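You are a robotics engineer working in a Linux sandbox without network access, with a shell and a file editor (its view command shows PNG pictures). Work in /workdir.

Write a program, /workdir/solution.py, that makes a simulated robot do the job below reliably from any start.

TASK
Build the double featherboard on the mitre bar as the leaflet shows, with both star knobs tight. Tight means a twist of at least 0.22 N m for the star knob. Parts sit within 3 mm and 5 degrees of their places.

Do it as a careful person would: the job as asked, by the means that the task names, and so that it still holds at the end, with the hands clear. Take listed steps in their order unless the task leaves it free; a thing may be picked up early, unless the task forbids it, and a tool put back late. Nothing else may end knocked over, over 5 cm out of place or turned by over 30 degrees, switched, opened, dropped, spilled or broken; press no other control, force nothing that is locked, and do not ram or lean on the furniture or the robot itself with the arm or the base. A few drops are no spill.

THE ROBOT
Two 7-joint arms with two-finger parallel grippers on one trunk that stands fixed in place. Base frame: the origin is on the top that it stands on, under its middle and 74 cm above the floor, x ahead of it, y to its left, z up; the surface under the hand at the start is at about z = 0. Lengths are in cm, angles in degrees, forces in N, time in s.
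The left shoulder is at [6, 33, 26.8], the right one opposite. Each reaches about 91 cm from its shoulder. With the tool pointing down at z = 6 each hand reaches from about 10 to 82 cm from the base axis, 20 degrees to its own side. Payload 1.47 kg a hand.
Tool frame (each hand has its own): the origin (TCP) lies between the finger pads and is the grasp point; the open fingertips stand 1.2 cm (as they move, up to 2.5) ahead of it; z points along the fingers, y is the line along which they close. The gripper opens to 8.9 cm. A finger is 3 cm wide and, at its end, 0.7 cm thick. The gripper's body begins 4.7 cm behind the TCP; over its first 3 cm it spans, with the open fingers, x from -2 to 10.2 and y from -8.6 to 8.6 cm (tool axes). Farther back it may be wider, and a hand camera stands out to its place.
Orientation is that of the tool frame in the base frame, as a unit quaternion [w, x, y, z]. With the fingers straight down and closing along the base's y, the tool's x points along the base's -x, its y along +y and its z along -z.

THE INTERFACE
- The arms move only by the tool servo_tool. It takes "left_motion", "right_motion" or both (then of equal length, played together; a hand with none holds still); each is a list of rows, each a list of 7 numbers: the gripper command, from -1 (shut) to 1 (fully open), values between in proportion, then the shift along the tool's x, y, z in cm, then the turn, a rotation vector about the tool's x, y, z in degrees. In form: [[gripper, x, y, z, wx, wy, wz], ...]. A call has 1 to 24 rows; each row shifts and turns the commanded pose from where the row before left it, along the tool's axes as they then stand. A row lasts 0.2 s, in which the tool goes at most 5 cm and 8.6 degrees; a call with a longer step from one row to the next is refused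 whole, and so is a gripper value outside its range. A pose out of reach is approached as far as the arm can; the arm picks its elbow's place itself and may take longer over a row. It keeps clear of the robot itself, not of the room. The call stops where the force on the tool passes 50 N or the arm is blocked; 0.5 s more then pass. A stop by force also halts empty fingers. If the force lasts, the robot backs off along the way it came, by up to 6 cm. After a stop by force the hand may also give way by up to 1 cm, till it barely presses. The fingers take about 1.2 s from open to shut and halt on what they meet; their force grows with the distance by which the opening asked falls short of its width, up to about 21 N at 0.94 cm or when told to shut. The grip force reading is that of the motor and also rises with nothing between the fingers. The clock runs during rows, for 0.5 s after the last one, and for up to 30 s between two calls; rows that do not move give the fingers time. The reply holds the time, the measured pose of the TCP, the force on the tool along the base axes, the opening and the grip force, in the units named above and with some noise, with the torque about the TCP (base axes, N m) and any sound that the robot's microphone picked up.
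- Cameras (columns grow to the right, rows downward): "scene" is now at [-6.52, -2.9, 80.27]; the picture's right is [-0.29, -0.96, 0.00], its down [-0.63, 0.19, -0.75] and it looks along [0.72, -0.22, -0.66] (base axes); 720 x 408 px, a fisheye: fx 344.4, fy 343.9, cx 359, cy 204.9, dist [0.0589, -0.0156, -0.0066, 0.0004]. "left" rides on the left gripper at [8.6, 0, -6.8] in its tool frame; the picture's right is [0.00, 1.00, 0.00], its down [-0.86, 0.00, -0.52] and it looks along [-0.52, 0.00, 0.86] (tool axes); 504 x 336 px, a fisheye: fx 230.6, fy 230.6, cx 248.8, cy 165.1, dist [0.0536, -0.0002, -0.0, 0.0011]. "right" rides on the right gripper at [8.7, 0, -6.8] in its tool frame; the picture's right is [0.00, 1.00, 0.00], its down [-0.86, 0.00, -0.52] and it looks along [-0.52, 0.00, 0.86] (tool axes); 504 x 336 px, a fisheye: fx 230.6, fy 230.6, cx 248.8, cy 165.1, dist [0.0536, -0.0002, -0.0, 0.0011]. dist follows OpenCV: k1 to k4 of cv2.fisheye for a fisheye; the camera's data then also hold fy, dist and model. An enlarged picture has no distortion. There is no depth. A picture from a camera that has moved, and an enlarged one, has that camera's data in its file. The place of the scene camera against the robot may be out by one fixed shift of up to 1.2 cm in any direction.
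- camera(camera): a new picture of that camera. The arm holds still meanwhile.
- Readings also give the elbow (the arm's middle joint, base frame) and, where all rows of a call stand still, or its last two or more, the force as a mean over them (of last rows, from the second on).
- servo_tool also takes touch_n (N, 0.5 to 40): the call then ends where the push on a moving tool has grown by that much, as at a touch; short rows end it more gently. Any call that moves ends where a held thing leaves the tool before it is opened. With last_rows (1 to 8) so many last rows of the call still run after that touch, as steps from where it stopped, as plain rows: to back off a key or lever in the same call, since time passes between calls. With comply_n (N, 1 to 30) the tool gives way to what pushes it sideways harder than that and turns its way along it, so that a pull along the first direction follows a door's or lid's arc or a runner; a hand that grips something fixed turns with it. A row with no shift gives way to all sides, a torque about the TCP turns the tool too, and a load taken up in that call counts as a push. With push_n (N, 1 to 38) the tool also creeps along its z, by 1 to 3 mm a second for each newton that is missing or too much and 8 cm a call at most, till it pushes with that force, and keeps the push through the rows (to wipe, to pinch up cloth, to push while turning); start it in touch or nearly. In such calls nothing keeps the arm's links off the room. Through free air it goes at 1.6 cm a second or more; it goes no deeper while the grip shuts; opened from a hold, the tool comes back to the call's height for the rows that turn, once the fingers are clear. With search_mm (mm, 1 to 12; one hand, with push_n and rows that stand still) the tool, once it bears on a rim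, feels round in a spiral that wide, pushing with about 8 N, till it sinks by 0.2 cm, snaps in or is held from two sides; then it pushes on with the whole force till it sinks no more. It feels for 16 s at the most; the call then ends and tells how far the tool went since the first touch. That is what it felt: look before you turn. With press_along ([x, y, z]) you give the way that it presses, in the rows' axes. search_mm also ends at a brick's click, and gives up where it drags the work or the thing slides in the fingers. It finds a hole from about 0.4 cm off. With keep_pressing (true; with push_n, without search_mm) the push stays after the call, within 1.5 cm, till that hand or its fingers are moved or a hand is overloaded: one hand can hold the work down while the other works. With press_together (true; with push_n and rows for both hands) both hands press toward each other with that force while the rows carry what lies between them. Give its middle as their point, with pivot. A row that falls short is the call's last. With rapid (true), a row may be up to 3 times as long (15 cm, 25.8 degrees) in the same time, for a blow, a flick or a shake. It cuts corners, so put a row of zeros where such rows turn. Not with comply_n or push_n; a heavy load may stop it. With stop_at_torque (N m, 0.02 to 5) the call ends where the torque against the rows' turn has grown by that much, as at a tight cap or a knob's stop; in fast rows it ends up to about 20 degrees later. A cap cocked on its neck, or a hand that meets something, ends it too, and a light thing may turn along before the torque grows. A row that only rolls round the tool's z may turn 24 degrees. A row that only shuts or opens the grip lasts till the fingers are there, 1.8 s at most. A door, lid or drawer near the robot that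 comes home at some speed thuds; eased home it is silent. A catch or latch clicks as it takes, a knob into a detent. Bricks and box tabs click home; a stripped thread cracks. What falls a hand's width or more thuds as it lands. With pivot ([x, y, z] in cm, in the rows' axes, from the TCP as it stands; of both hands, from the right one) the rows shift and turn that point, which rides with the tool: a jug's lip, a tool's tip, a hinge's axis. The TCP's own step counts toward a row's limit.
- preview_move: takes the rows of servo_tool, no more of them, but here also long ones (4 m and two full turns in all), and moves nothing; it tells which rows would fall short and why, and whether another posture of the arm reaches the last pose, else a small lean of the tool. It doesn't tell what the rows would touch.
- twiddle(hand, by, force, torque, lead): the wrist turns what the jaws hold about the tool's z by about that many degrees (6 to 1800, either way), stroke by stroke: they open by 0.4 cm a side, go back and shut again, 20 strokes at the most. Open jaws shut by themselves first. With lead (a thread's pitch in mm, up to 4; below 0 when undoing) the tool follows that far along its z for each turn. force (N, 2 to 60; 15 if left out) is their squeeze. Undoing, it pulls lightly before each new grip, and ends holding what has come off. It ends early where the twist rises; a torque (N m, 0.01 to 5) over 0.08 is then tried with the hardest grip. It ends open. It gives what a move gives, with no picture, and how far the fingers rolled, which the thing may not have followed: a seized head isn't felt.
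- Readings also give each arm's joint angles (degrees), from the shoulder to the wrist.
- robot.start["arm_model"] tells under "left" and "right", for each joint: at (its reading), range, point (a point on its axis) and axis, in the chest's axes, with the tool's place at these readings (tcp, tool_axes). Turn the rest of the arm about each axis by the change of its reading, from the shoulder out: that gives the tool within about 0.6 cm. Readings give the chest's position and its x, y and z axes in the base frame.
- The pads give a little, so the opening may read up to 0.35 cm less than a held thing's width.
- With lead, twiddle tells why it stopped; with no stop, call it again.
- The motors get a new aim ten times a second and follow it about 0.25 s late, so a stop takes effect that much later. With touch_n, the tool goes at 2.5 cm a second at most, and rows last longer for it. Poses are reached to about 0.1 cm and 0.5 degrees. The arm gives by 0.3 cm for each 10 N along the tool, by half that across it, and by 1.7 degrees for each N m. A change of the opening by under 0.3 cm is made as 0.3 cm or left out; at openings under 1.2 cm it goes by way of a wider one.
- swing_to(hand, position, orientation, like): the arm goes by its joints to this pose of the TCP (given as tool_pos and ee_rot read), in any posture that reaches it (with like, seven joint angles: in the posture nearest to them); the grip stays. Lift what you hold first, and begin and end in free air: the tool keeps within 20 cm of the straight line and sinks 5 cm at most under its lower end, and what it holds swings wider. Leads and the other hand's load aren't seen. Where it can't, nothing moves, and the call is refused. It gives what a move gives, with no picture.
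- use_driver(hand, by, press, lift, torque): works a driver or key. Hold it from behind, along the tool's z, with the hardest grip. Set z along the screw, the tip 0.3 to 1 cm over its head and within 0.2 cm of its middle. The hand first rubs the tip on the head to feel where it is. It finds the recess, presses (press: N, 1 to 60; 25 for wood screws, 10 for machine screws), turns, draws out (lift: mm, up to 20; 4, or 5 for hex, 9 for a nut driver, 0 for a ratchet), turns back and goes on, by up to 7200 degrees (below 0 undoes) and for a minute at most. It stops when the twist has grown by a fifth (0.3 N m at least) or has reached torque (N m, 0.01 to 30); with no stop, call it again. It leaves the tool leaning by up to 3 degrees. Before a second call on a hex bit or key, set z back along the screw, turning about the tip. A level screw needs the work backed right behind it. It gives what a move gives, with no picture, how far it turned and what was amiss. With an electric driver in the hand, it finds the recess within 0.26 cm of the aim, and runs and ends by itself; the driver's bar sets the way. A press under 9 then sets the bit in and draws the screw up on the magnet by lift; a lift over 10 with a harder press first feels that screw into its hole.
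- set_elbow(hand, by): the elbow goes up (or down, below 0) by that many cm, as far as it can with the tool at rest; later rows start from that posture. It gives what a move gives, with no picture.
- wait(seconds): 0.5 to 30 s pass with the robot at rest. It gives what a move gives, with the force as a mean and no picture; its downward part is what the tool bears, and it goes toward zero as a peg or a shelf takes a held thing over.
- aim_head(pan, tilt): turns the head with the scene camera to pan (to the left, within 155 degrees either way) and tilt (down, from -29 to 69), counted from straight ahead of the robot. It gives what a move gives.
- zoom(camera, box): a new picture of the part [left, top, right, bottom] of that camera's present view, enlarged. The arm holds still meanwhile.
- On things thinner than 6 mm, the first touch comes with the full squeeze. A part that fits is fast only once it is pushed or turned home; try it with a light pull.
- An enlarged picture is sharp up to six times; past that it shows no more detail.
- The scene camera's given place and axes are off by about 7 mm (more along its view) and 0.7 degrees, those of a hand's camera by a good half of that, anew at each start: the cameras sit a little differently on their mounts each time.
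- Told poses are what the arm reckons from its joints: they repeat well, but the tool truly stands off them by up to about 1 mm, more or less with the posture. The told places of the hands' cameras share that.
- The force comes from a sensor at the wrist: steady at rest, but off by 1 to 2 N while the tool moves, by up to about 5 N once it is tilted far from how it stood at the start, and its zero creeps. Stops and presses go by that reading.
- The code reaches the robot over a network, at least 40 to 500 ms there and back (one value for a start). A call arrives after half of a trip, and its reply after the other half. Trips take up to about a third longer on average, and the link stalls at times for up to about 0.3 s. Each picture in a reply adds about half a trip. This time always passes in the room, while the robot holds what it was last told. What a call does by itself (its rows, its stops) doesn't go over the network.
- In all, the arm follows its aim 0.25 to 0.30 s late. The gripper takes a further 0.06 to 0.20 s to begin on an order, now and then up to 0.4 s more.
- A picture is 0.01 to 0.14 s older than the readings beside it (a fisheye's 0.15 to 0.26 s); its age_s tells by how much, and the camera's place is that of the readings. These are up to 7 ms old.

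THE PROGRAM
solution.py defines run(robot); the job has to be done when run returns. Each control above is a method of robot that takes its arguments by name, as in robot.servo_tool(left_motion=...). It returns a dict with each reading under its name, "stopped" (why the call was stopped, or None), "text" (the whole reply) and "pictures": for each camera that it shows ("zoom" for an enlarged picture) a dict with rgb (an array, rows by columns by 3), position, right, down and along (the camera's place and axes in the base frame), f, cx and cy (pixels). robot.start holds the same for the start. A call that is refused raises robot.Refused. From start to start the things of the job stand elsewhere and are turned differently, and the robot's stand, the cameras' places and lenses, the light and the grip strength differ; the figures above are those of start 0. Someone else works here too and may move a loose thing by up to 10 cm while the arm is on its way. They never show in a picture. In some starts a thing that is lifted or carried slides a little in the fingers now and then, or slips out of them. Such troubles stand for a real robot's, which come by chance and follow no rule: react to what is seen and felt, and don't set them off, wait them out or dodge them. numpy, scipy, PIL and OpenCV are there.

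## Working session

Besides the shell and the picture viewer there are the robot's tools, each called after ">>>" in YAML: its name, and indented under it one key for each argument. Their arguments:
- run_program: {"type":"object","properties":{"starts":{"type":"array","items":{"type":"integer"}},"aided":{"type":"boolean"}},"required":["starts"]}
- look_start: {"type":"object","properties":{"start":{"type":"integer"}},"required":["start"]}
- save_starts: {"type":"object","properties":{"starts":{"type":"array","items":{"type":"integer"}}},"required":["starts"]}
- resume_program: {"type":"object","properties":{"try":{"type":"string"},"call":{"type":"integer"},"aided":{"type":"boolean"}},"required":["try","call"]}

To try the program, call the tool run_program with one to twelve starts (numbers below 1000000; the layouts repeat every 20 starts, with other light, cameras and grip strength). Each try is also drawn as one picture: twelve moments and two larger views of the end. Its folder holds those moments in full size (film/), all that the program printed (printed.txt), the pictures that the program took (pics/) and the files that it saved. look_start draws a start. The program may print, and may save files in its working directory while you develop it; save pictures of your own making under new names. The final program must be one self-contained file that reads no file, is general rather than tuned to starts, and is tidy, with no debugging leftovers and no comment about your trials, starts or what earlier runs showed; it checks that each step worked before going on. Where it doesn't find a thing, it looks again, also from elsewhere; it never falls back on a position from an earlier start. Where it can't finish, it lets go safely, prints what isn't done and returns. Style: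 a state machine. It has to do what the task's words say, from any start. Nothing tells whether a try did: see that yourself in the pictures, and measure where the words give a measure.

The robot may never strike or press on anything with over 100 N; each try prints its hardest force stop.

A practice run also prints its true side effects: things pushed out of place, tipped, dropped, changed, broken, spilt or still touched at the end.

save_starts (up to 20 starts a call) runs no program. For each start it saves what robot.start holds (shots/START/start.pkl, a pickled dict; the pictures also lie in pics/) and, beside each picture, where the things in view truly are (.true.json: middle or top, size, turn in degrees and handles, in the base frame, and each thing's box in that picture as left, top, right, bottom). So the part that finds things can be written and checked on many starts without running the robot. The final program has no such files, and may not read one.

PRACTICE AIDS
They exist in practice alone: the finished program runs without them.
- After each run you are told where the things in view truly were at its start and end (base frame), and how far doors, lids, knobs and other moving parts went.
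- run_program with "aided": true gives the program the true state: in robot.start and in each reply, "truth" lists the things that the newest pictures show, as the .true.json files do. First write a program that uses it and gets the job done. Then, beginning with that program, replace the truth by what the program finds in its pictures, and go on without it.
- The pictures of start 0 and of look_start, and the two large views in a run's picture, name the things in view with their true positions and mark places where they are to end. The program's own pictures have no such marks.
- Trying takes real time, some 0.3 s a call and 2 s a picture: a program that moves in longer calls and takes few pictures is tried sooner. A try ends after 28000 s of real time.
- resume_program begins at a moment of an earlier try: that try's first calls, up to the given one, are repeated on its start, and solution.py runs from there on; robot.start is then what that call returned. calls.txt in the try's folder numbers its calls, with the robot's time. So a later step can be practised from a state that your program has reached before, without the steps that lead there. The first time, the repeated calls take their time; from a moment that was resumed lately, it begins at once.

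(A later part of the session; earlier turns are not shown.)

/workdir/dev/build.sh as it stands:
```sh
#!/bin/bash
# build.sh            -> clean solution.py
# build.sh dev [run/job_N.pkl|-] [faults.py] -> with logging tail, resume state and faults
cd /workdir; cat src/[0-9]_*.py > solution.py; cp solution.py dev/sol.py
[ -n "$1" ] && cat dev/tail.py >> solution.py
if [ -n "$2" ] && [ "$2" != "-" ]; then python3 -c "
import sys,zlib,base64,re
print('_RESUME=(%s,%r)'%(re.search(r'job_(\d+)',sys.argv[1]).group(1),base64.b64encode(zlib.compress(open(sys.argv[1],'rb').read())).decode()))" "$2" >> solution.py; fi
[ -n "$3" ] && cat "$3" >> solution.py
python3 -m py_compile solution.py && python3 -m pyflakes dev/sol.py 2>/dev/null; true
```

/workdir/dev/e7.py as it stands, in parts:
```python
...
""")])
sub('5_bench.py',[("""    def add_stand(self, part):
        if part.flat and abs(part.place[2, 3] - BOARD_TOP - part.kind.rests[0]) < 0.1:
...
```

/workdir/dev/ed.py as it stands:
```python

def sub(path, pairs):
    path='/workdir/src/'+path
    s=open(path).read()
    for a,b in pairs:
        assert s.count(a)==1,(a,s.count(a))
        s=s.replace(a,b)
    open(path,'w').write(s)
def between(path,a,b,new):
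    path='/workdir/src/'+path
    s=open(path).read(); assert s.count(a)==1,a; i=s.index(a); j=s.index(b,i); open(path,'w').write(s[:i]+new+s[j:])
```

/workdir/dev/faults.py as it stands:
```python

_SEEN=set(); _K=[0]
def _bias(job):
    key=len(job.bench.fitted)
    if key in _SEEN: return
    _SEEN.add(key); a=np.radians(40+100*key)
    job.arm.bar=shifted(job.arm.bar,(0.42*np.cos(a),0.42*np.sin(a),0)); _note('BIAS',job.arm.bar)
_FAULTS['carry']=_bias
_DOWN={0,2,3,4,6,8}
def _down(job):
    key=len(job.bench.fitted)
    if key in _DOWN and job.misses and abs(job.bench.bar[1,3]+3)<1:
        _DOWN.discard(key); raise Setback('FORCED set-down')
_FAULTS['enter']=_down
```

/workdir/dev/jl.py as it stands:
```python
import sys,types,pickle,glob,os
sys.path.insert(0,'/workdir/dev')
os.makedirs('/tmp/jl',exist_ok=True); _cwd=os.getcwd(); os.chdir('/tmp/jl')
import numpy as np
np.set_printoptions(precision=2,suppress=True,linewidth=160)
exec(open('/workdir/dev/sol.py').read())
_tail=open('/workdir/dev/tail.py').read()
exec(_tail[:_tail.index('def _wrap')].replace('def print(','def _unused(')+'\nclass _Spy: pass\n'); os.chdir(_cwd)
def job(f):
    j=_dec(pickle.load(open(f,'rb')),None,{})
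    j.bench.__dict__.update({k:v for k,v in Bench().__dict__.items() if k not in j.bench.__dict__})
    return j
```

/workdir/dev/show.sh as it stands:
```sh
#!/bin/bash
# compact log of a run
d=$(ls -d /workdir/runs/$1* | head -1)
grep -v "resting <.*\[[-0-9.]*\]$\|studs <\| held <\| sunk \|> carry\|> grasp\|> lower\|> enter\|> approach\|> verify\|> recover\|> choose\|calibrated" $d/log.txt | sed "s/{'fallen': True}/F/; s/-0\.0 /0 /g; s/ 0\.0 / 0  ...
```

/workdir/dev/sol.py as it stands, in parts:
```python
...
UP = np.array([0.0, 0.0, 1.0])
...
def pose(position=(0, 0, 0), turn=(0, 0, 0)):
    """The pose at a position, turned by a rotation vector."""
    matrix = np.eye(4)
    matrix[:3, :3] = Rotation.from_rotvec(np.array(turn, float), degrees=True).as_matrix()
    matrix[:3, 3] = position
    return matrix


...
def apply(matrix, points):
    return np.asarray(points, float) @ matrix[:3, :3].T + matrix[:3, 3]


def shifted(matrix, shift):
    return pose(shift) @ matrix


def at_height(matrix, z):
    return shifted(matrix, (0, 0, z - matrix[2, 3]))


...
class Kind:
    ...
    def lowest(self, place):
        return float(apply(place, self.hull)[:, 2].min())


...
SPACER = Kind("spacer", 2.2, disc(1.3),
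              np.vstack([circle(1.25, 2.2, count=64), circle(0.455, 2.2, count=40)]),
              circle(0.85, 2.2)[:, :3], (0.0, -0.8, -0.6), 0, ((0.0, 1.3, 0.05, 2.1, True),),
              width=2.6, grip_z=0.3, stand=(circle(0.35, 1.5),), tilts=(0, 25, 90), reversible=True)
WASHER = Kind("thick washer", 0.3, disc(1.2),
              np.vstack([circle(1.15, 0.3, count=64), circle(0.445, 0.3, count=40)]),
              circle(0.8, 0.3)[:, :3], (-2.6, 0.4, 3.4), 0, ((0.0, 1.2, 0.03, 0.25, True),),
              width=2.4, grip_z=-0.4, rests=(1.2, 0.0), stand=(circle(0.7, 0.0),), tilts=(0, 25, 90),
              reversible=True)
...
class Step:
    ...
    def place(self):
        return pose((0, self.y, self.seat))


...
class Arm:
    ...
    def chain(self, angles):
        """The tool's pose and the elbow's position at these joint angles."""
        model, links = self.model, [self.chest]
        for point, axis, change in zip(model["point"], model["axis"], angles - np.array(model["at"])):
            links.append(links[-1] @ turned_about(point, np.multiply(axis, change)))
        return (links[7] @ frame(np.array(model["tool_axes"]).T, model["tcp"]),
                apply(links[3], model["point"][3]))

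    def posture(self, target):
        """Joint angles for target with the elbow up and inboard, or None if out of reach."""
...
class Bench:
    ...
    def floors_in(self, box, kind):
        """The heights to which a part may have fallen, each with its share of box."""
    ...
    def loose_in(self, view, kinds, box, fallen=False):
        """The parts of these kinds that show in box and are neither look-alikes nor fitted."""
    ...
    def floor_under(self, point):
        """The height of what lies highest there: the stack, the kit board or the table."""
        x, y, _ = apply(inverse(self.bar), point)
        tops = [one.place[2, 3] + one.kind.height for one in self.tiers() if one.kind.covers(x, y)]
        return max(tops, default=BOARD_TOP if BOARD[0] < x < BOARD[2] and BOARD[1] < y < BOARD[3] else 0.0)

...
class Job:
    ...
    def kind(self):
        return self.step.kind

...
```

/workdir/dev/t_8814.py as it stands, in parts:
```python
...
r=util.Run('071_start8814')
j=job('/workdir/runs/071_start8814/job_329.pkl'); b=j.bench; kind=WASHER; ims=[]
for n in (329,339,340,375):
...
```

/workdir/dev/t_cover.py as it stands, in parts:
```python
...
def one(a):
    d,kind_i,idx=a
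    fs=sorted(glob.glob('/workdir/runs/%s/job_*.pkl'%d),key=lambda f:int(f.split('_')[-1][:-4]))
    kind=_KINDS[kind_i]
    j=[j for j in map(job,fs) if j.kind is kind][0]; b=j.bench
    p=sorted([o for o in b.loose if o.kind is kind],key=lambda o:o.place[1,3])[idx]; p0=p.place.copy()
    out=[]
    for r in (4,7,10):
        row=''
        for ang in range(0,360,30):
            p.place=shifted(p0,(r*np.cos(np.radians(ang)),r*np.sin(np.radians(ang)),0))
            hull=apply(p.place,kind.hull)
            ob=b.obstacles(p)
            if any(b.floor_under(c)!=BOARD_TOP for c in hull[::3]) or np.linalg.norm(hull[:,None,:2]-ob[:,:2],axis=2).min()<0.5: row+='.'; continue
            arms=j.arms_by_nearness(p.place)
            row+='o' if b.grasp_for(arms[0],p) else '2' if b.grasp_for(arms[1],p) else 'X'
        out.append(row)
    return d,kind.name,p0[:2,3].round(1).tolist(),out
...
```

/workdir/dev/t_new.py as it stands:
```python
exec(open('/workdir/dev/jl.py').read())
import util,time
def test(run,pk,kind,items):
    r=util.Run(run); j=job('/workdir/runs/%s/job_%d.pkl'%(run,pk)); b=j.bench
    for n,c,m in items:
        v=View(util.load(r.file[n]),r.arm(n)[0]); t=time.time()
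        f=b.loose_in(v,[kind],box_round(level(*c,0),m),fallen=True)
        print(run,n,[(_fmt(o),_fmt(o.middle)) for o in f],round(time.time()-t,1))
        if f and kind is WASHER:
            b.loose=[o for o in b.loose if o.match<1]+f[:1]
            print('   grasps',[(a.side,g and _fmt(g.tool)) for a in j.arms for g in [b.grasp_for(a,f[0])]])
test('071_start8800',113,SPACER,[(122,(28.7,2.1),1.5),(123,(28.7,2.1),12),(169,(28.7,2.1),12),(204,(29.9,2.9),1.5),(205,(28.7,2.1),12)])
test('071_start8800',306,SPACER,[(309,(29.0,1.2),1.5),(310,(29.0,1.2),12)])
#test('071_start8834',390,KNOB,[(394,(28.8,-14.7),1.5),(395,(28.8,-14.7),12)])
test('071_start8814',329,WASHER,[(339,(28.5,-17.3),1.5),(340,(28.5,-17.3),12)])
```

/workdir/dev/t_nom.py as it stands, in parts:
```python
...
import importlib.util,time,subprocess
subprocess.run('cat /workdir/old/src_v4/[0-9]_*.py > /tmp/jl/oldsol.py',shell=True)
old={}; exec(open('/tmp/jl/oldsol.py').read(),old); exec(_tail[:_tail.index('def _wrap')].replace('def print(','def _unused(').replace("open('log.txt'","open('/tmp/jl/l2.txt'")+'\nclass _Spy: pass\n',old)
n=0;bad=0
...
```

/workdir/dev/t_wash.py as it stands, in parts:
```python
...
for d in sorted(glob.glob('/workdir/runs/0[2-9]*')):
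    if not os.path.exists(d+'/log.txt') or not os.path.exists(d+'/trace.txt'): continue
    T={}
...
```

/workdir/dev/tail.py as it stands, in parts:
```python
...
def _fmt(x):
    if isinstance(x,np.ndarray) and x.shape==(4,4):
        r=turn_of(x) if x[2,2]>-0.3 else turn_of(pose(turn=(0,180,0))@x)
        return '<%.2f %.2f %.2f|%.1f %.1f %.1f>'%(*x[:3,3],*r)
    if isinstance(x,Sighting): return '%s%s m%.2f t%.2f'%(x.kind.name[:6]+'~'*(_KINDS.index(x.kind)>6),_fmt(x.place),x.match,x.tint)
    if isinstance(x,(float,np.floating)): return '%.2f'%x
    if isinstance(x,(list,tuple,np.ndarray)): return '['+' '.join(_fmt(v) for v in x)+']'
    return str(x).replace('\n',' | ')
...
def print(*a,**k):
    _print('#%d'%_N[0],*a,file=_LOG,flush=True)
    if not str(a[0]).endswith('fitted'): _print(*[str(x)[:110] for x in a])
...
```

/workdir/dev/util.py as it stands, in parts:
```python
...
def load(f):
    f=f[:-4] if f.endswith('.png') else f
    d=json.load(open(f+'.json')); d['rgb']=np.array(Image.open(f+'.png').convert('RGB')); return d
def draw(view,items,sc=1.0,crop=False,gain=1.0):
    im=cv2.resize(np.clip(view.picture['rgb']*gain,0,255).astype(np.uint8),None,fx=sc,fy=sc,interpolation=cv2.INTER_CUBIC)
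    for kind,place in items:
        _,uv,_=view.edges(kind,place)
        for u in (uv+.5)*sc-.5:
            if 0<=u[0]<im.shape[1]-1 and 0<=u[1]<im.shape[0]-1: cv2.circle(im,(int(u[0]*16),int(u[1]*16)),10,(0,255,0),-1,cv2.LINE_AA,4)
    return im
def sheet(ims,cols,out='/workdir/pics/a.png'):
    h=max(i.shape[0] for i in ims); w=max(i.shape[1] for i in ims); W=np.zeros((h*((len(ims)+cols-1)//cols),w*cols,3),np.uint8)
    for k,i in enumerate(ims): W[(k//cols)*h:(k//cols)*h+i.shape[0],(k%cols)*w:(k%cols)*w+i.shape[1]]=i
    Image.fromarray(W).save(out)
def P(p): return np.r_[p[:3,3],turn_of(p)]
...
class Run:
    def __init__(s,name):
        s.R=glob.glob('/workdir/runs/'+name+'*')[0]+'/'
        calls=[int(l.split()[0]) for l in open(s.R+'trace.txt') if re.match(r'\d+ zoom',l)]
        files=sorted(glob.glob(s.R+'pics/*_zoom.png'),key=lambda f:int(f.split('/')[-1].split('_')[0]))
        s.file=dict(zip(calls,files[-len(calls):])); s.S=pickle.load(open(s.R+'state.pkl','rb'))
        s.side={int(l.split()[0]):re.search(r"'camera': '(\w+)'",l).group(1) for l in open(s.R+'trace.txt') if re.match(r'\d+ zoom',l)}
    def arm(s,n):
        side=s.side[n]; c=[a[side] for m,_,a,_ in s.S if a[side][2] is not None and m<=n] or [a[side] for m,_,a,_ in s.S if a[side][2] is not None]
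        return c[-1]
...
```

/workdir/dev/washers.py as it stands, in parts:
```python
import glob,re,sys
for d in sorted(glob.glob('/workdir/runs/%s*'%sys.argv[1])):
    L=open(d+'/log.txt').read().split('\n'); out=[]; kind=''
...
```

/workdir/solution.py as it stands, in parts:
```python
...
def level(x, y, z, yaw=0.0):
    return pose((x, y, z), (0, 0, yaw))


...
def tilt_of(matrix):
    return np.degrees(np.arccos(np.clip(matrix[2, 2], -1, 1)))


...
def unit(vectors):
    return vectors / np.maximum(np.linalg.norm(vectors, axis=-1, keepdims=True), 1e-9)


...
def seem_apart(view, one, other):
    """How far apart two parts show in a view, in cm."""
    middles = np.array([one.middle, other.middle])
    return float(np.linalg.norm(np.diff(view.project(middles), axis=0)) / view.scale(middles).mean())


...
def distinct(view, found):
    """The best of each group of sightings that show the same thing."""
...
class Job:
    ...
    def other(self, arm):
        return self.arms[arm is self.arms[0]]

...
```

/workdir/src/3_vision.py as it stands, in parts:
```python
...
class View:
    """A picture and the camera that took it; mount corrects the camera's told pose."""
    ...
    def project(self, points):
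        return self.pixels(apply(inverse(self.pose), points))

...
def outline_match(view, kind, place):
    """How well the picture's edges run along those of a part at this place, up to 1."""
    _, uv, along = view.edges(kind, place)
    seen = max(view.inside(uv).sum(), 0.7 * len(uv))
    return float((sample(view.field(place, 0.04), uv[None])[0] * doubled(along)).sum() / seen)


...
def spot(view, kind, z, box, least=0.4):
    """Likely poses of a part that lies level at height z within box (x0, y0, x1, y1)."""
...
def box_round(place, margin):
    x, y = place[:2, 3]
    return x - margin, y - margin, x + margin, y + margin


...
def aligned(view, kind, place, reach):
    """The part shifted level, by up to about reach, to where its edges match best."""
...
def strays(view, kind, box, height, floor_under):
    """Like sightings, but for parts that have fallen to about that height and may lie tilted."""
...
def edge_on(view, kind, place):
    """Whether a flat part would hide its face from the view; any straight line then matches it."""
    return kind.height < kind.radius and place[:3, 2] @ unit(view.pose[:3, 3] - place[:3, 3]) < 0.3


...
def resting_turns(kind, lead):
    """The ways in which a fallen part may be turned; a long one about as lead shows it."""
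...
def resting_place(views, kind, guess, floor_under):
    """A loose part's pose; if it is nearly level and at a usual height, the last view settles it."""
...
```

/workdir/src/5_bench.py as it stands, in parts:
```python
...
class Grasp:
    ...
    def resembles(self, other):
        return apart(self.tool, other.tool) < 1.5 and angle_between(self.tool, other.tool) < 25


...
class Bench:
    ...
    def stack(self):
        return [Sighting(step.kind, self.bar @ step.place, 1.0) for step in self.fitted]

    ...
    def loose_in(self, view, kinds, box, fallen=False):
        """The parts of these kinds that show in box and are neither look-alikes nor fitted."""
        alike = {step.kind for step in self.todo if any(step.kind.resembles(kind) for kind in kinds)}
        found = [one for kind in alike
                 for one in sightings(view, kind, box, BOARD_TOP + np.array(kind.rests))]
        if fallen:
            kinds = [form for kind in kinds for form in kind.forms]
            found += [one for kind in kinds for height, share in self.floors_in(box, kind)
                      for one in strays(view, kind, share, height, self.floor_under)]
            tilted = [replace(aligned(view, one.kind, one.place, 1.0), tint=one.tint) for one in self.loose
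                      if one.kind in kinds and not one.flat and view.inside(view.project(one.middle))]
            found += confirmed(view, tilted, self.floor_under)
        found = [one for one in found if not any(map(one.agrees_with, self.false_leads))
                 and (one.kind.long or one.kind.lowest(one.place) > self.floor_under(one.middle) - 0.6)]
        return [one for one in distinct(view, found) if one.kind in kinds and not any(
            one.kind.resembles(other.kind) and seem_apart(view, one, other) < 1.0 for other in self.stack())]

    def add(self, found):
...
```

```bash
cd /workdir && cat > dev/t_8814b.py <<'E'
exec(open('/workdir/dev/jl.py').read())
import util,time
r=util.Run('071_start8814')
j=job('/workdir/runs/071_start8814/job_329.pkl'); b=j.bench; kind=WASHER
p=[o for o in b.loose if o.kind is kind and o.match==1][0]; print(_fmt(p))
view=View(util.load(r.file[339]),r.arm(339)[0]); eye=view.pose[:3,3]
for height,share in b.floors_in(box_round(p.place,1.5),kind):
    if height<9: continue
    for lead in spot(view,kind,height,share,least=0.3):
        ray = apply(lead, kind.middle + kind.height / 2 * UP) - eye
        G=[]
        for turn in resting_turns(kind, lead):
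            z = min(b.floor_under(eye + ray), height) - kind.lowest(turn)
            middle = eye + ray * (z + apply(turn, kind.middle)[2] - eye[2]) / ray[2]
            pl=shifted(turn, middle - apply(turn, kind.middle))
            if not edge_on(view,kind,pl): G.append((aligned(view, kind, pl, 1.2),middle))
        G.sort(key=lambda g:-g[0].match)
        print(_fmt(lead[:2,3]))
        for g,m in G[:6]:
            p2=resting_place([view],kind,g.place,b.floor_under)
            print('    ',_fmt([m,g.middle,g.place[:3,2],g.match,'->',apply(p2,kind.middle),p2[:3,2],outline_match(view,kind,p2),kind.lowest(p2)]))
print(_fmt(strays(view,kind,share,9.13,b.floor_under)))
print(_fmt(b.loose_in(view,[kind],box_round(p.place,1.5),True)))
E
python3 dev/t_8814b.py
```

```text
thick <28.44 -17.52 9.13|0.0 0.0 0.0> m1.00 t1.00
[28.10 -16.02]
     [[27.92 -15.70 10.29] [27.98 -16.41 10.29] [-0.50 0.87 0.00] 0.48 -> [28.06 -16.47 10.13] [-0.56 0.83 -0.00] 0.77 8.97]
     [[28.03 -15.90 9.76] [28.04 -16.52 9.76] [0.21 -0.37 0.91] 0.43 -> [28.03 -16.46 9.83] [0.22 -0.34 0.91] 0.45 9.21]
     [[28.03 -15.90 9.76] [28.23 -16.66 9.76] [-0.30 0.30 0.91] 0.43 -> [28.26 -16.71 9.71] [-0.30 0.30 0.90] 0.41 9.08]
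     [[28.03 -15.90 9.76] [28.23 -16.66 9.76] [-0.37 0.21 0.91] 0.43 -> [28.24 -16.65 9.85] [-0.36 0.24 0.90] 0.39 9.21]
     [[28.03 -15.90 9.76] [28.04 -16.52 9.76] [0.30 -0.30 0.91] 0.43 -> [27.98 -16.50 9.82] [0.33 -0.28 0.90] 0.46 9.18]
     [[28.03 -15.90 9.76] [28.23 -16.66 9.76] [-0.41 0.11 0.91] 0.42 -> [28.25 -16.65 9.80] [-0.37 0.12 0.92] 0.41 9.21]
[27.90 -18.12]
     [[27.73 -17.70 10.29] [28.03 -16.35 10.29] [-0.50 0.87 0.00] 0.55 -> [28.06 -16.47 10.13] [-0.56 0.83 -0.00] 0.77 8.97]
     [[27.84 -17.96 9.76] [27.99 -16.32 9.76] [0.30 -0.30 0.91] 0.49 -> [28.00 -16.30 9.73] [0.35 -0.32 0.88] 0.35 9.05]
     [[27.84 -17.96 9.76] [27.99 -16.32 9.76] [0.21 -0.37 0.91] 0.49 -> [27.87 -16.33 9.81] [0.24 -0.38 0.89] 0.36 9.16]
     [[27.84 -17.96 9.76] [27.95 -16.46 9.76] [0.37 -0.21 0.91] 0.44 -> [27.98 -16.49 9.81] [0.36 -0.26 0.90] 0.45 9.16]
     [[27.84 -17.96 9.76] [28.13 -16.37 9.76] [0.11 -0.41 0.91] 0.43 -> [28.10 -16.42 9.78] [0.17 -0.41 0.89] 0.44 9.13]
     [[27.84 -17.96 9.76] [28.23 -16.57 9.76] [-0.30 0.30 0.91] 0.41 -> [28.25 -16.64 9.88] [-0.27 0.31 0.91] 0.37 9.26]
[29.00 -17.92]
     [[28.77 -17.51 10.29] [28.01 -16.36 10.29] [-0.50 0.87 0.00] 0.51 -> [28.06 -16.47 10.14] [-0.56 0.83 -0.00] 0.77 8.98]
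     [[28.77 -17.51 10.29] [30.43 -18.01 10.29] [0.26 0.97 0.00] 0.51 -> [30.43 -17.90 10.36] [0.24 0.97 0.05] 0.46 9.19]
     [[28.77 -17.51 10.29] [28.01 -16.36 10.29] [-0.71 0.71 0.00] 0.42 -> [27.93 -16.44 10.35] [-0.67 0.74 0.01] 0.35 9.19]
     [[28.91 -17.76 9.76] [28.24 -16.57 9.76] [-0.41 0.11 0.91] 0.41 -> [28.30 -16.60 9.84] [-0.39 0.12 0.91] 0.32 9.23]
     [[28.91 -17.76 9.76] [28.24 -16.57 9.76] [-0.37 0.21 0.91] 0.41 -> [28.24 -16.62 9.90] [-0.33 0.23 0.92] 0.38 9.29]
     [[28.91 -17.76 9.76] [28.15 -16.62 9.76] [-0.30 0.30 0.91] 0.40 -> [28.25 -16.66 9.82] [-0.27 0.31 0.91] 0.39 9.21]
[thick <28.14 -16.60 10.13|-93.6 49.8 93.3> m0.77 t0.71 thick <28.14 -16.59 10.13|-93.6 49.8 93.4> m0.77 t0.15 thick <28.14 -16.59 10.14|-93.6 49.8 93.3> m0.77 t1.45]
[]
```

```bash
cd /workdir/dev && python3 - <<'E'
from ed import sub
sub('5_bench.py',[("""        return [one for one in distinct(view, found) if one.kind in kinds and not any(
            one.kind.resembles(other.kind) and seem_apart(view, one, other) < 1.0 for other in self.stack())]
""","""        showing = [one for one in self.stack() if one.kind.long or one.middle[2] > self.floor_under(one.middle)]
        return [one for one in distinct(view, found) if one.kind in kinds and not any(
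            one.kind.resembles(other.kind) and seem_apart(view, one, other) < 1.0 for other in showing)]
""")])
sub('5_bench.py',[("""        showing = [one for one in self.stack() if one.kind.long or one.middle[2] > self.floor_under(one.middle)]
""","""        showing = [one for one in self.stack()
                   if one.kind.long or one.middle[2] > self.floor_under(one.middle)]
""")])
E
cd /workdir && dev/build.sh && awk 'length>110' solution.py; sed -i "s/^test('071_start8800/#test('071_start8800/" dev/t_new.py; python3 dev/t_new.py
cat > dev/t_fp.py <<'E'
# old (v4) vs new finder with fallen=True on stored views of stress runs, judged by the truth lines
exec(open('/workdir/dev/jl.py').read())
import util,time,subprocess,re,multiprocessing as mp
cv2.setNumThreads(1)
subprocess.run('cat /workdir/old/src_v4/[0-9]_*.py > /tmp/jl/oldsol.py',shell=True)
old={}; exec(open('/tmp/jl/oldsol.py').read(),old); exec(_tail[:_tail.index('def _wrap')].replace('def print(','def _unused(').replace("open('log.txt'","open('/tmp/jl/l2.txt'")+'\nclass _Spy: pass\n',old)
def one(a):
    run,n=a
    r=util.Run(run); T=open(r.R+'trace.txt').read().split('\n')
    i=[k for k,l in enumerate(T) if l.startswith('%d zoom'%n)]
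    if not i or 'scene' in T[i[0]]: return None
    truth=eval(T[i[0]+1].split('truth')[1])
    pk=max(k for k in [int(f.split('_')[-1][:-4]) for f in glob.glob(r.R+'job_*.pkl')] if k<=n)
    out=[]
    for G in (old,globals()):
        j=G['_dec'](pickle.load(open(r.R+'job_%d.pkl'%pk,'rb')),None,{}); b=j.bench; kind=j.kind
        if kind.name not in sys.argv[2:]: return None
        b.false_leads=[]
        v=G['View'](util.load(r.file[n]),r.arm(n)[0]); pic=v.picture
        ray=v.pose[:3,:3]@np.array([(252-pic['cx'])/pic['f'],(252-pic['cy'])/pic['f'],1]); eye=v.pose[:3,3]
        tr=[np.array(t[1]) for t in truth if t[0]==kind.name]
        wide=pic['f']<900
        z=3 if wide or not tr else min(tr,key=lambda t:np.linalg.norm(np.cross(t-eye,unit(ray))))[2]
        c=eye+ray*(z-eye[2])/ray[2]
        f=b.loose_in(v,[kind],G['box_round'](level(*c),12 if wide else 1.5),fallen=True)
        out.append(''.join('T' if any(np.linalg.norm(o.middle[:2]-t[:2])<(2 if kind.long else 0.9) for t in tr) else 'f(%.2f %d)'%(o.match,tilt_of(o.place)) for o in f))
    return run,n,kind.name[:6],'W' if wide else 'n',out
jobs=[]
for d in sorted(glob.glob('/workdir/runs/%s*'%sys.argv[1])):
    ns=sorted({int(l.split()[0][1:]) for l in open(d+'/log.txt') if "loose {'fallen'" in l})
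    jobs+=[(os.path.basename(d),n) for n in ns[:14]]
with mp.Pool(2) as P:
    same=0
    for r in P.imap(one,jobs):
        if r and r[-1][0]!=r[-1][1]: print(*r,flush=True)
        elif r: same+=1
print('same',same)
E
OMP_NUM_THREADS=1 OPENBLAS_NUM_THREADS=1 timeout 560 python3 dev/t_fp.py 063 spacer "thick washer" "walnut comb" "maple comb" "clamp strap"
```

```text
071_start8814 339 [('thick <28.19 -16.67 9.94|-93.2 49.4 93.8> m0.77 t2.25', '[28.10 -16.55 9.94]')] 3.1
   grasps [('left', '<28.76 -17.52 11.88|-21.6 -11.5 -122.6>'), ('right', '<27.45 -15.58 11.88|9.8 -18.4 55.3>')]
071_start8814 340 [('thick <27.92 -16.36 9.56|12.2 28.3 -44.0> m0.74 t0.50', '[27.97 -16.42 9.69]')] 4.5
   grasps [('left', '<28.09 -16.56 12.00|-35.0 -15.1 -131.3>'), ('right', '<28.09 -16.56 12.00|-12.2 28.3 43.8>')]
063_start7810 242 maple  W ['T', 'Tf(0.60 0)']
same 49
```

```bash
cd /workdir
(OMP_NUM_THREADS=1 OPENBLAS_NUM_THREADS=1 nohup sh -c 'for r in 070 058; do python3 dev/t_fp.py $r spacer "thick washer" "clamp strap" "walnut comb" "maple comb"; done' > /tmp/fp.txt 2>&1 &) ; sleep 2; dev/build.sh dev - dev/fslip2.py
```

```text
(no output)
```

>>> run_program:
  starts: [8800,8814,8834]
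  aided: true

```text
start 8800: the program ran to its end; ended at 1166 s after 585 calls; force stops 0; side effects: none; picture: runs/072_start8800/film.png
truly, at the start (base frame, cm): walnut comb middle [41.8, 26.3, 2.8], turned -86.0 degrees; maple comb middle [41.7, -22.9, 2.8], turned -93.0 degrees; clamp strap middle [40.5, 2.0, 3.2], turned -90.0 degrees; spacer middle [31.5, 22.0, 3.1], turned -90.0 degrees; thick washer middle [25.0, 22.0, 3.3], turned -90.0 degrees; spacer middle [31.5, 28.0, 3.1], turned -90.0 degrees; thick washer middle [25.0, 28.0, 3.3], turned -90.0 degrees; star knob middle [29.5, -18.0, 3.4], turned -90.0 degrees; star knob middle [29.5, -25.5, 3.4], turned -90.0 degrees; mitre bar middle [28.5, 2.0, 6.1], turned -90.0 degrees; featherboard kit board middle [34.5, 2.0, 1.8], turned -90.0 degrees; featherboard leaflet middle [63.6, 7.9, 13.3], turned -88.0 degrees
truly, at the end (base frame, cm): walnut comb middle [29.8, 1.2, 3.7], turned -89.0 degrees; maple comb middle [29.6, 1.3, 7.5], turned -89.0 degrees; clamp strap middle [28.4, 2.0, 8.7], turned -89.0 degrees; spacer middle [28.5, -2.5, 5.6], turned -74.0 degrees; thick washer middle [28.6, -2.5, 9.2], turned 148.0 degrees; spacer middle [28.5, 6.5, 5.6], turned -90.0 degrees; thick washer middle [28.4, 6.5, 9.2], turned -112.0 degrees; star knob middle [28.4, 6.5, 10.8], turned 95.0 degrees; star knob middle [28.6, -2.5, 10.8], turned -88.0 degrees; mitre bar middle [28.5, 2.0, 6.1], turned -89.0 degrees; featherboard kit board middle [34.5, 2.0, 1.8], turned -90.0 degrees; featherboard leaflet middle [63.6, 7.9, 13.3], turned -88.0 degrees
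the walnut comb slipped in the fingers or out of them
DROP 5.7 [('spacer', [29.0, 1.4, 5.6], -89.0, 0), ('spacer', [31.5, 28.0, 3.1], -90.0, 0)]
the spacer slipped in the fingers or out of them
DROP 8.6 [('thick ', [22.4, 4.0, 2.1], -138.0, 0), ('thick ', [25.0, 28.0, 3.3], -90.0, 0)]
the thick washer slipped in the fingers or out of them
the thick washer has moved
DROP 3.5 [('star k', [28.4, 6.4, 10.8], 95.0, 0), ('star k', [28.4, -11.2, 3.9], 93.0, 164)]
the star knob slipped in the fingers or out of them
the star knob has moved
the star knob has to be stood up
the star knob has to be stood up
the featherboard is built
max left elbow y 32.81

start 8814: the program ran to its end; ended at 320 s after 197 calls; force stops 0; side effects: none; picture: runs/072_start8814/film.png
truly, at the start (base frame, cm): walnut comb middle [41.7, 11.3, 2.8], turned -86.0 degrees; maple comb middle [41.7, -37.8, 2.8], turned -93.0 degrees; clamp strap middle [40.5, -13.0, 3.2], turned -90.0 degrees; spacer middle [31.5, 7.0, 3.1], turned -90.0 degrees; thick washer middle [25.0, 7.0, 3.3], turned -90.0 degrees; spacer middle [31.5, 13.0, 3.1], turned -90.0 degrees; thick washer middle [25.0, 13.0, 3.3], turned -90.0 degrees; star knob middle [29.5, -33.0, 3.4], turned -90.0 degrees; star knob middle [29.5, -40.5, 3.4], turned -90.0 degrees; mitre bar middle [28.5, -13.0, 6.1], turned -90.0 degrees; featherboard kit board middle [34.5, -13.0, 1.8], turned -90.0 degrees; featherboard leaflet middle [63.4, -14.9, 13.3], turned -92.0 degrees
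truly, at the end (base frame, cm): walnut comb middle [29.7, -13.8, 3.7], turned -90.0 degrees; maple comb middle [41.7, -37.8, 2.8], turned -93.0 degrees; clamp strap middle [40.5, -13.0, 3.2], turned -90.0 degrees; spacer middle [28.4, -17.4, 5.6], turned -90.0 degrees; thick washer middle [25.0, 7.0, 3.3], turned -90.0 degrees; spacer middle [28.8, 0.8, 3.2], turned 168.0 degrees; thick washer middle [25.0, 13.0, 3.3], turned -90.0 degrees; star knob middle [29.5, -33.0, 3.4], turned -90.0 degrees; star knob middle [29.5, -40.5, 3.4], turned -90.0 degrees; mitre bar middle [28.5, -13.0, 6.1], turned -90.0 degrees; featherboard kit board middle [34.5, -13.0, 1.8], turned -90.0 degrees; featherboard leaflet middle [63.4, -14.9, 13.3], turned -92.0 degrees
DROP 2.9 [('spacer', [28.4, -17.4, 5.6], -90.0, 0), ('spacer', [32.5, 0.1, 3.2], -139.0, 90)]
the spacer slipped in the fingers or out of them
the spacer has moved
the spacer has to be stood up
the left arm's swing was stopped: stopped (left hand): the arm was blocked (forearm on something outside); the
the left arm's swing was stopped: stopped (left hand): the arm was blocked (forearm on something outside); the
not done: spacer, maple comb, clamp strap, thick washer, thick washer, star knob, star knob
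max left elbow y 39.12

start 8834: the program ran to its end; ended at 969 s after 500 calls; force stops 0; side effects: none; picture: runs/072_start8834/film.png
truly, at the start (base frame, cm): walnut comb middle [41.7, 11.3, 2.8], turned -86.0 degrees; maple comb middle [41.7, -37.8, 2.8], turned -93.0 degrees; clamp strap middle [40.5, -13.0, 3.2], turned -90.0 degrees; spacer middle [31.5, 7.0, 3.1], turned -90.0 degrees; thick washer middle [25.0, 7.0, 3.3], turned -90.0 degrees; spacer middle [31.5, 13.0, 3.1], turned -90.0 degrees; thick washer middle [25.0, 13.0, 3.3], turned -90.0 degrees; star knob middle [29.5, -33.0, 3.4], turned -90.0 degrees; star knob middle [29.5, -40.5, 3.4], turned -90.0 degrees; featherboard kit board middle [34.5, -13.0, 1.8], turned -90.0 degrees; mitre bar middle [28.5, -13.0, 6.1], turned -90.0 degrees; featherboard leaflet middle [63.4, -14.9, 13.3], turned -92.0 degrees
truly, at the end (base frame, cm): walnut comb middle [29.7, -13.9, 3.7], turned -91.0 degrees; maple comb middle [29.6, -13.8, 7.5], turned -90.0 degrees; clamp strap middle [28.4, -13.0, 8.7], turned -90.0 degrees; spacer middle [28.5, -17.5, 5.6], turned -91.0 degrees; thick washer middle [28.4, -17.5, 9.3], turned -131.0 degrees; spacer middle [28.5, -8.5, 5.6], turned -91.0 degrees; thick washer middle [26.1, -3.7, 3.1], turned -49.0 degrees; star knob middle [29.5, -33.0, 3.4], turned -90.0 degrees; star knob middle [29.5, -40.5, 3.4], turned -90.0 degrees; mitre bar middle [28.5, -13.0, 6.1], turned -90.0 degrees; featherboard kit board middle [34.5, -13.0, 1.8], turned -90.0 degrees; featherboard leaflet middle [63.4, -14.9, 13.3], turned -92.0 degrees
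DROP 2.5 [('thick ', [28.3, -15.7, 9.3], -90.0, 0), ('thick ', [25.0, 13.0, 3.3], -90.0, 0)]
the thick washer slipped in the fingers or out of them
DROP 6.3 [('thick ', [28.5, -17.5, 9.3], -134.0, 0), ('thick ', [27.8, -4.2, 3.8], 108.0, 134)]
the thick washer slipped in the fingers or out of them
the fingers did not get hold of the thick washer
the thick washer is no longer where it was
no loose thick washer is in sight
no loose thick washer is in sight
no loose thick washer is in sight
no loose thick washer is in sight
no loose thick washer is in sight
no loose thick washer is in sight
not done: thick washer, star knob, star knob
max left elbow y 31.9
```

```bash
cd /workdir; cat /tmp/fp.txt; dev/show.sh 072_start8814 200 | awk '/DROP 2/{f=1} f' | head -30; grep -E "^(1[789][0-9]) " runs/072_start8814/trace.txt | cut -c1-330; dev/show.sh 072_start8834 200 | awk '/DROP 6/{f=1} f' | head -30
```

```text
070_start8703 121 spacer W ['T', 'Tf(0.70 97)']
070_start8703 190 spacer W ['T', 'Tf(0.78 99)']
070_start8714 168 spacer W ['Tf(0.56 0)', 'T']
same 70
058_start7601 170 spacer W ['', 'f(0.73 91)']
058_start7601 221 spacer W ['', 'f(0.76 89)']
058_start7601 229 spacer W ['', 'f(0.74 92)']
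058_start7603 400 thick  n ['', 'T']
058_start7603 401 thick  W ['', 'T']
same 70
  #137 DROP 2.90 [('spacer', [28.4, -17.4, 5.6], -90.0, 0), ('spacer', [32.5, 0.1, 3.2], -139.0, 90)]
#137 the spacer slipped in the fingers or out of them
  #145 verify <0.05 0.02 0.02|0 0 0.0> -0.02 absent: [0.08]
  #155 loose  []
  #155 loose F []
  #156 loose  []
  #156 loose F [spacer<33.24 -0.68 3.04|-98.9 42.6 100.5> m0.72 t0.74]
#156 the spacer has moved
  #156 grasp_for <33.28 -0.73 4.79|-23.2 -10.0 -131.8> 4.20
  #161 grasp_for <33.28 -0.73 4.79|-23.2 -10.0 -131.8> 4.20
  #165 loose  []
  #165 loose F [spacer<31.69 1.01 3.11|38.7 84.6 -38.3> m0.93 t1.03]
  #165 grasp_for <33.17 -0.70 4.79|-22.8 -10.4 -129.1> 4.20
  #170 resting <31.68 0.98 3.15|38.6 84.7 -38.2> [0.92 0.96]
  #170 resting <32.37 0.17 2.00|0 0 -49.2> [0.52 0.34]
#177 the spacer has to be stood up
#177 > set_down 
  #177 grasp_for <33.91 1.33 5.49|-4.2 -32.7 -102.6> 4.20
  #177 rest_for <35.10 3.14 4.93|32.4 56.0 -53.9>
#180 the left arm's swing was stopped: stopped (left hand): the arm was blocked (forearm on something outside); the commanded pose is now the measured one
#182 > set_down 
  #182 grasp_for <33.91 1.33 5.49|-4.2 -32.7 -102.6> 4.20
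  #182 rest_for <35.10 3.14 4.93|32.4 56.0 -53.9>
#185 the left arm's swing was stopped: stopped (left hand): the arm was blocked (forearm on something outside); the commanded pose is now the measured one
#185 > give_up 
#197 not done: spacer, maple comb, clamp strap, thick washer, thick washer, star knob, star knob
#197 max left elbow y 39.12
170 zoom {'camera': 'left', 'box': [215, 154, 274, 223]}
171 servo_tool left 274.6 [33.95, -1.65, 20.09] F [-0.1, -0.6, -0.2] T [0.1, 0.0, -0.03] w 4.24 e 24.09 j4 103.5 j7 2.0 g 0.0  
172 swing_to left 276.3 [32.81, -0.31, 19.99] F [0.0, -0.7, -0.2] T [0.13, 0.0, 0.0] w 4.24 e 29.51 j4 128.4 j7 -3.2 g 0.1  
173 servo_tool left 277.6 [32.79, -0.31, 19.99] F [0.0, -0.7, -0.2] T [0.13, 0.01, 0.0] w 3.53 e 29.51 j4 128.4 j7 -3.1 g 0.1  
174 servo_tool left 278.6 [32.77, -0.33, 15.01] F [0.1, -0.8, 0.0] T [0.13, 0.01, 0.0] w 3.53 e 29.1 j4 132.8 j7 0.3 g 0.0  
175 servo_tool left 282.1 [32.84, -0.31, 8.39] F [0.2, -0.8, 0.0] T [0.14, 0.03, 0.0] w 3.53 e 28.4 j4 136.5 j7 8.5 g 0.0  
176 servo_tool left 284.6 [32.78, -0.34, 4.88] F [0.0, -0.5, -0.3] T [0.09, 0.01, 0.0] w 3.53 e 27.59 j4 137.1 j7 14.1 g 0.0  
177 servo_tool left 286.1 [32.8, -0.32, 4.88] F [0.1, -0.5, 0.1] T [0.1, 0.02, 0.0] w 2.39 e 27.59 j4 137.2 j7 14.1 g 27.8  
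178 servo_tool left 288.2 [32.75, -0.3, 6.94] F [0.0, -0.5, -0.5] T [0.09, 0.0, 0.0] w 2.39 e 28.12 j4 137.0 j7 10.7 g 27.8  
179 servo_tool left 290.1 [32.73, -0.32, 20.0] F [0.3, -0.6, -0.4] T [0.1, 0.04, 0.0] w 2.39 e 29.61 j4 128.5 j7 -3.0 g 27.9  
180 swing_to left 292.8 [30.39, 2.86, 16.94] F [0.4, -0.5, -0.4] T [0.05, 0.07, -0.03] w 2.39 e 38.99 j4 155.1 j7 -93.3 g 27.7 stopped (left hand): the arm was blocked (forearm on something outside); the commanded pose is now the measured one ['the left forearm leant on something, up to 28 N', 'stops so far: 1']
181 servo_tool left 294.1 [30.38, 2.85, 16.98] F [0.4, -0.5, -0.4] T [0.06, 0.06, -0.03] w 2.39 e 39.0 j4 155.1 j7 -93.1 g 27.6  ['the left forearm leant on something, up to 7 N', 'stops so far: 1']
182 servo_tool left 295.8 [30.38, 2.85, 16.98] F [0.4, -0.4, -0.4] T [0.05, 0.06, -0.03] w 2.39 e 39.0 j4 155.1 j7 -93.1 g 27.4  ['the left forearm leant on something, up to 5 N', 'stops so far: 1']
183 servo_tool left 297.6 [29.85, 2.64, 17.23] F [0.4, -0.5, -0.4] T [0.07, 0.06, -0.05] w 2.39 e 39.02 j4 154.9 j7 -91.2 g 27.8 stopped in row 3 (left hand): the arm was blocked (forearm on something outside); the commanded pose is now the measured one ['the left forearm leant on something, up to 52 N', 'hardest press of base, 
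184 servo_tool left 298.7 [29.42, 2.43, 17.51] F [0.5, -0.4, -0.4] T [0.05, 0.07, -0.05] w 2.39 e 39.12 j4 154.5 j7 -89.3 g 27.9 stopped in row 1 (left hand): the arm was blocked (forearm on something outside); the commanded pose is now the measured one ['the left forearm leant on something, up to 44 N', 'hardest press of base, 
185 swing_to left 299.9 [29.12, 2.54, 16.73] F [0.7, -0.5, -0.3] T [0.07, 0.06, -0.05] w 2.39 e 39.01 j4 155.0 j7 -96.5 g 28.0 stopped (left hand): the arm was blocked (forearm on something outside); the commanded pose is now the measured one ['the left forearm leant on something, up to 39 N', 'hardest press of base, trunk or ar
186 servo_tool left 301.2 [29.12, 2.52, 16.73] F [0.4, -0.3, -0.2] T [0.05, 0.06, -0.03] w 2.39 e 39.01 j4 155.0 j7 -96.5 g 27.7  ['hardest press of base, trunk or arm so far: 50 N', 'stops so far: 4']
187 servo_tool left 302.9 [29.12, 2.52, 16.73] F [0.2, -0.4, -0.3] T [0.07, 0.04, -0.02] w 2.39 e 39.01 j4 155.0 j7 -96.5 g 27.7  ['hardest press of base, trunk or arm so far: 50 N', 'stops so far: 4']
188 servo_tool left 304.1 [29.12, 2.52, 16.73] F [0.2, -0.2, -0.3] T [0.04, 0.03, -0.02] w 2.39 e 39.01 j4 155.0 j7 -96.5 g 27.7  ['hardest press of base, trunk or arm so far: 50 N', 'stops so far: 4']
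189 servo_tool left 305.8 [29.12, 2.52, 16.73] F [0.2, -0.3, -0.2] T [0.06, 0.03, -0.02] w 2.39 e 39.01 j4 155.0 j7 -96.5 g 27.8  ['hardest press of base, trunk or arm so far: 50 N', 'stops so far: 4']
190 servo_tool left 311.2 [29.26, 2.48, 7.29] F [0.2, -0.5, -0.1] T [0.09, 0.03, -0.02] w 2.39 e 30.59 j4 153.5 j7 -125.7 g 27.7  ['hardest press of base, trunk or arm so far: 50 N', 'stops so far: 4']
191 servo_tool left 313.3 [29.32, 2.51, 5.26] F [0.2, -0.3, 0.7] T [0.08, 0.02, -0.01] w 2.39 e 28.4 j4 152.3 j7 -132.2 g 28.0 stopped in row 7 (left hand): the force on the tool changed by as much as was asked; the commanded pose now lies on the row's line, as far along as the tool got ['hardest press of base, trunk or arm so f
192 servo_tool left 314.5 [29.22, 2.53, 5.27] F [0.4, -0.5, -0.1] T [0.09, 0.06, -0.04] w 3.59 e 28.4 j4 152.4 j7 -132.2 g 0.0  ['hardest press of base, trunk or arm so far: 50 N', 'stops so far: 4']
193 servo_tool left 315.8 [29.53, 3.6, 6.75] F [0.4, -0.5, -0.3] T [0.06, 0.07, -0.04] w 3.59 e 30.59 j4 154.2 j7 -127.9 g 0.1  ['hardest press of base, trunk or arm so far: 50 N', 'stops so far: 4']
194 servo_tool left 316.7 [29.65, 3.9, 7.27] F [0.1, -0.5, -0.3] T [0.06, 0.04, -0.03] w 3.59 e 31.3 j4 154.8 j7 -126.3 g 0.1  ['hardest press of base, trunk or arm so far: 50 N', 'stops so far: 4']
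195 servo_tool left 317.8 [29.62, 3.91, 9.44] F [0.2, -0.5, -0.3] T [0.07, 0.04, -0.03] w 3.59 e 33.59 j4 155.8 j7 -118.8 g 0.0  ['hardest press of base, trunk or arm so far: 50 N', 'stops so far: 4']
196 servo_tool left 318.9 [29.59, 3.89, 11.69] F [0.3, -0.5, -0.3] T [0.06, 0.05, -0.03] w 3.59 e 35.8 j4 156.5 j7 -111.4 g 0.0  ['hardest press of base, trunk or arm so far: 50 N', 'stops so far: 4']
197 servo_tool left 319.8 [29.58, 3.88, 13.71] F [0.3, -0.3, -0.1] T [0.05, 0.04, -0.03] w 3.59 e 37.39 j4 156.5 j7 -105.2 g 0.1  ['hardest press of base, trunk or arm so far: 50 N', 'stops so far: 4']
  #312 DROP 6.31 [('thick ', [28.5, -17.5, 9.3], -134.0, 0), ('thick ', [27.8, -4.2, 3.8], 108.0, 134)]
#312 the thick washer slipped in the fingers or out of them
  #322 verify <-0.06 -0.02 -0.00|0 0 -0.0> 0.16 absent: [0.00]
  #327 loose  [thick <27.79 -4.30 3.21|0 0 0.0> m0.73 t0.46]
  #327 loose F [thick <27.87 -4.25 3.47|-30.3 5.7 162.3> m0.79 t0.96]
  #327 grasp_for <26.76 -3.75 5.88|-5.4 -12.3 43.8> 4.00
  #333 resting <27.85 -4.21 3.62|-28.4 9.1 162.4> [0.78 0.42]
  #333 resting <27.83 -4.42 2.93|0 0 164.7> [0.70 0.21]
  #333 resting <27.83 -4.42 2.93|0 0 164.7> [0.70 0.21]
  #333 resting <27.95 -4.71 2.00|0 0 164.7> [0.47 0.17]
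  #333 grasp_for <26.83 -3.60 5.79|-2.7 -11.6 43.7> 4.00
#339 the fingers did not get hold of the thick washer
  #339 grasp_for <26.83 -3.60 5.79|-2.7 -11.6 43.7> 4.00
  #342 loose  []
  #342 loose F []
  #343 loose  []
  #343 loose F []
#343 the thick washer is no longer where it was
#343 > survey 
  #348 loose  [star k<29.56 -40.64 1.97|0 0 -0.5> m0.84 t1.29 star k<29.57 -33.09 1.97|0 0 -0.5> m0.83 t1.29]
  #348 loose  []
  #348 loose F []
  #348 loose F []
#348 > search 
  #351 loose F []
  #354 loose F []
  #357 loose F []
  #360 loose F []
  #364 loose F []
  #367 loose F []
```

```bash
cd /workdir && cat > dev/t_sw.py <<'E'
exec(open('/workdir/dev/jl.py').read())
import util
np.set_printoptions(precision=1,suppress=True,linewidth=160)
j=job('/workdir/runs/072_start8814/job_156.pkl'); a=j.arms[0]; b=j.bench
S=pickle.load(open('/workdir/runs/072_start8814/state.pkl','rb'))
g=[th[1] for n,th,_,_ in S if th[0]=='grasp_for' and n==170 or th[0]=='grasp_for' and n==165][-1]; t=[th[1] for n,th,_,_ in S if th[0]=='rest_for'][0]
q0=a.posture(at_height(g,20)); q1=a.posture(at_height(t,20)); print(q0,q1,a.posture(t))
for q in np.linspace(q0,q1,11): T,e=a.chain(q); print(q,T[:3,3],e)
ims=[]
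r=util.Run('072_start8834')
for n in (327,333,342,351): ims.append(cv2.resize(util.load(r.file[n])['rgb'],(400,400)))
for run,ns in (('058_start7601',(170,221)),('070_start8703',(121,190))):
    r=util.Run(run)
    for n in ns:
        pk=max(k for k in [int(f.split('_')[-1][:-4]) for f in glob.glob(r.R+'job_*.pkl')] if k<=n); j=job(r.R+'job_%d.pkl'%pk); b=j.bench; b.false_leads=[]
        v=View(util.load(r.file[n]),r.arm(n)[0]); pic=v.picture
        ray=v.pose[:3,:3]@np.array([(252-pic['cx'])/pic['f'],(252-pic['cy'])/pic['f'],1]); eye=v.pose[:3,3]; c=eye+ray*(3-eye[2])/ray[2]
        f=[o for o in b.loose_in(v,[SPACER],box_round(level(*c),12),fallen=True) if o.match<0.8]
        print(run,n,_fmt(f),[_fmt(o.middle) for o in f],_fmt(b.bar))
        im=util.draw(v,[(SPACER,o.place) for o in f],sc=3,gain=1.3); u=(v.project(f[0].middle)*3).astype(int) if f else (750,750)
        ims.append(np.pad(im,((200,200),(200,200),(0,0)))[u[1]:u[1]+400,u[0]:u[0]+400])
util.sheet(ims,4)
E
python3 dev/t_sw.py;  grep -A1 -E "^(327|333|342|351) zoom" runs/072_start8834/trace.txt | grep -o "^[0-9]* zoom.*\|('thick[^)]*)" | tr '\n' ' '
```

```text
[ 50.8  10.7   0.  106.6   0.5  82.7   1.4] [  92.1   11.1  -77.7  133.    67.8   87.1 -140. ] [  26.2   25.3   -7.5  131.7   70.6   71.2 -156.5]
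[ 50.8  10.7   0.  106.6   0.5  82.7   1.4] [33.2 -0.7 20. ] [12.7 24.8 54.6]
[ 55.   10.7  -7.8 109.3   7.3  83.1 -12.7] [32.1  0.6 18.7] [12.6 24.8 54.6]
[ 59.1  10.8 -15.5 111.9  14.   83.6 -26.9] [31.2  1.5 17.7] [12.6 24.8 54.7]
[ 63.2  10.8 -23.3 114.5  20.7  84.  -41. ] [30.5  2.2 17.1] [12.5 24.8 54.7]
[ 67.3  10.9 -31.1 117.2  27.4  84.4 -55.2] [30.   2.5 16.8] [12.3 24.9 54.7]
[ 71.5  10.9 -38.8 119.8  34.2  84.9 -69.3] [29.9  2.7 16.7] [12.2 25.  54.8]
[ 75.6  10.9 -46.6 122.5  40.9  85.3 -83.4] [30.2  2.7 16.9] [12.  25.1 54.9]
[ 79.7  11.  -54.4 125.1  47.6  85.8 -97.6] [30.8  2.7 17.4] [11.7 25.3 55. ]
[  83.8   11.   -62.1  127.7   54.3   86.2 -111.7] [31.9  2.7 18.1] [11.5 25.5 55.1]
[  87.9   11.   -69.9  130.4   61.1   86.6 -125.9] [33.3  2.8 18.9] [11.2 25.8 55.2]
[  92.1   11.1  -77.7  133.    67.8   87.1 -140. ] [35.1  3.1 20. ] [10.9 26.1 55.4]
058_start7601 170 [spacer<28.37 9.48 4.03|70.0 70.3 -68.5> m0.73 t0.21] ['[28.38 8.38 4.01]'] <28.44 -3.05 2.00|0.0 0.0 -0.1>
058_start7601 221 [spacer<28.38 9.52 4.02|69.1 69.2 -69.3> m0.76 t0.23] ['[28.38 8.42 4.02]'] <28.44 -3.05 2.00|0.0 0.0 -0.1>
070_start8703 121 [spacer<28.35 19.45 4.07|75.1 74.9 -65.6> m0.70 t0.25] ['[28.35 18.36 3.92]'] <28.49 6.96 2.00|0.0 0.0 -0.1>
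070_start8703 190 [spacer<28.56 17.18 3.97|76.5 76.6 -64.2> m0.78 t0.12] ['[28.57 16.10 3.78]'] <28.49 6.96 2.00|0.0 0.0 -0.1>
327 zoom {'camera': 'left', 'box': [209, 90, 274, 151]} ('thick washer', [28.5, -17.5, 9.3], -134.0, 0) ('thick washer', [27.8, -4.2, 3.8], 108.0, 134) 333 zoom {'camera': 'left', 'box': [214, 156, 265, 204]} ('thick washer', [28.5, -17.5, 9.3], -134.0, 0) ('thick washer', [27.8, -4.2, 3.8], 108.0, 134) 342 zoom {'camera': 'left', 'box': [201, 81, 259, 134]} ('thick washer', [28.4, -17.5, 9.3], -131.0, 0) ('thick washer', [26.1, -3.7, 3.1], -49.0, 90) 351 zoom {'camera': 'left', 'box': [93, 0, 380, 224]} ('thick washer', [28.4, -17.5, 9.3], -131.0, 0) ('thick washer', [26.1, -3.7, 3.1], -49.0, 90) 
```

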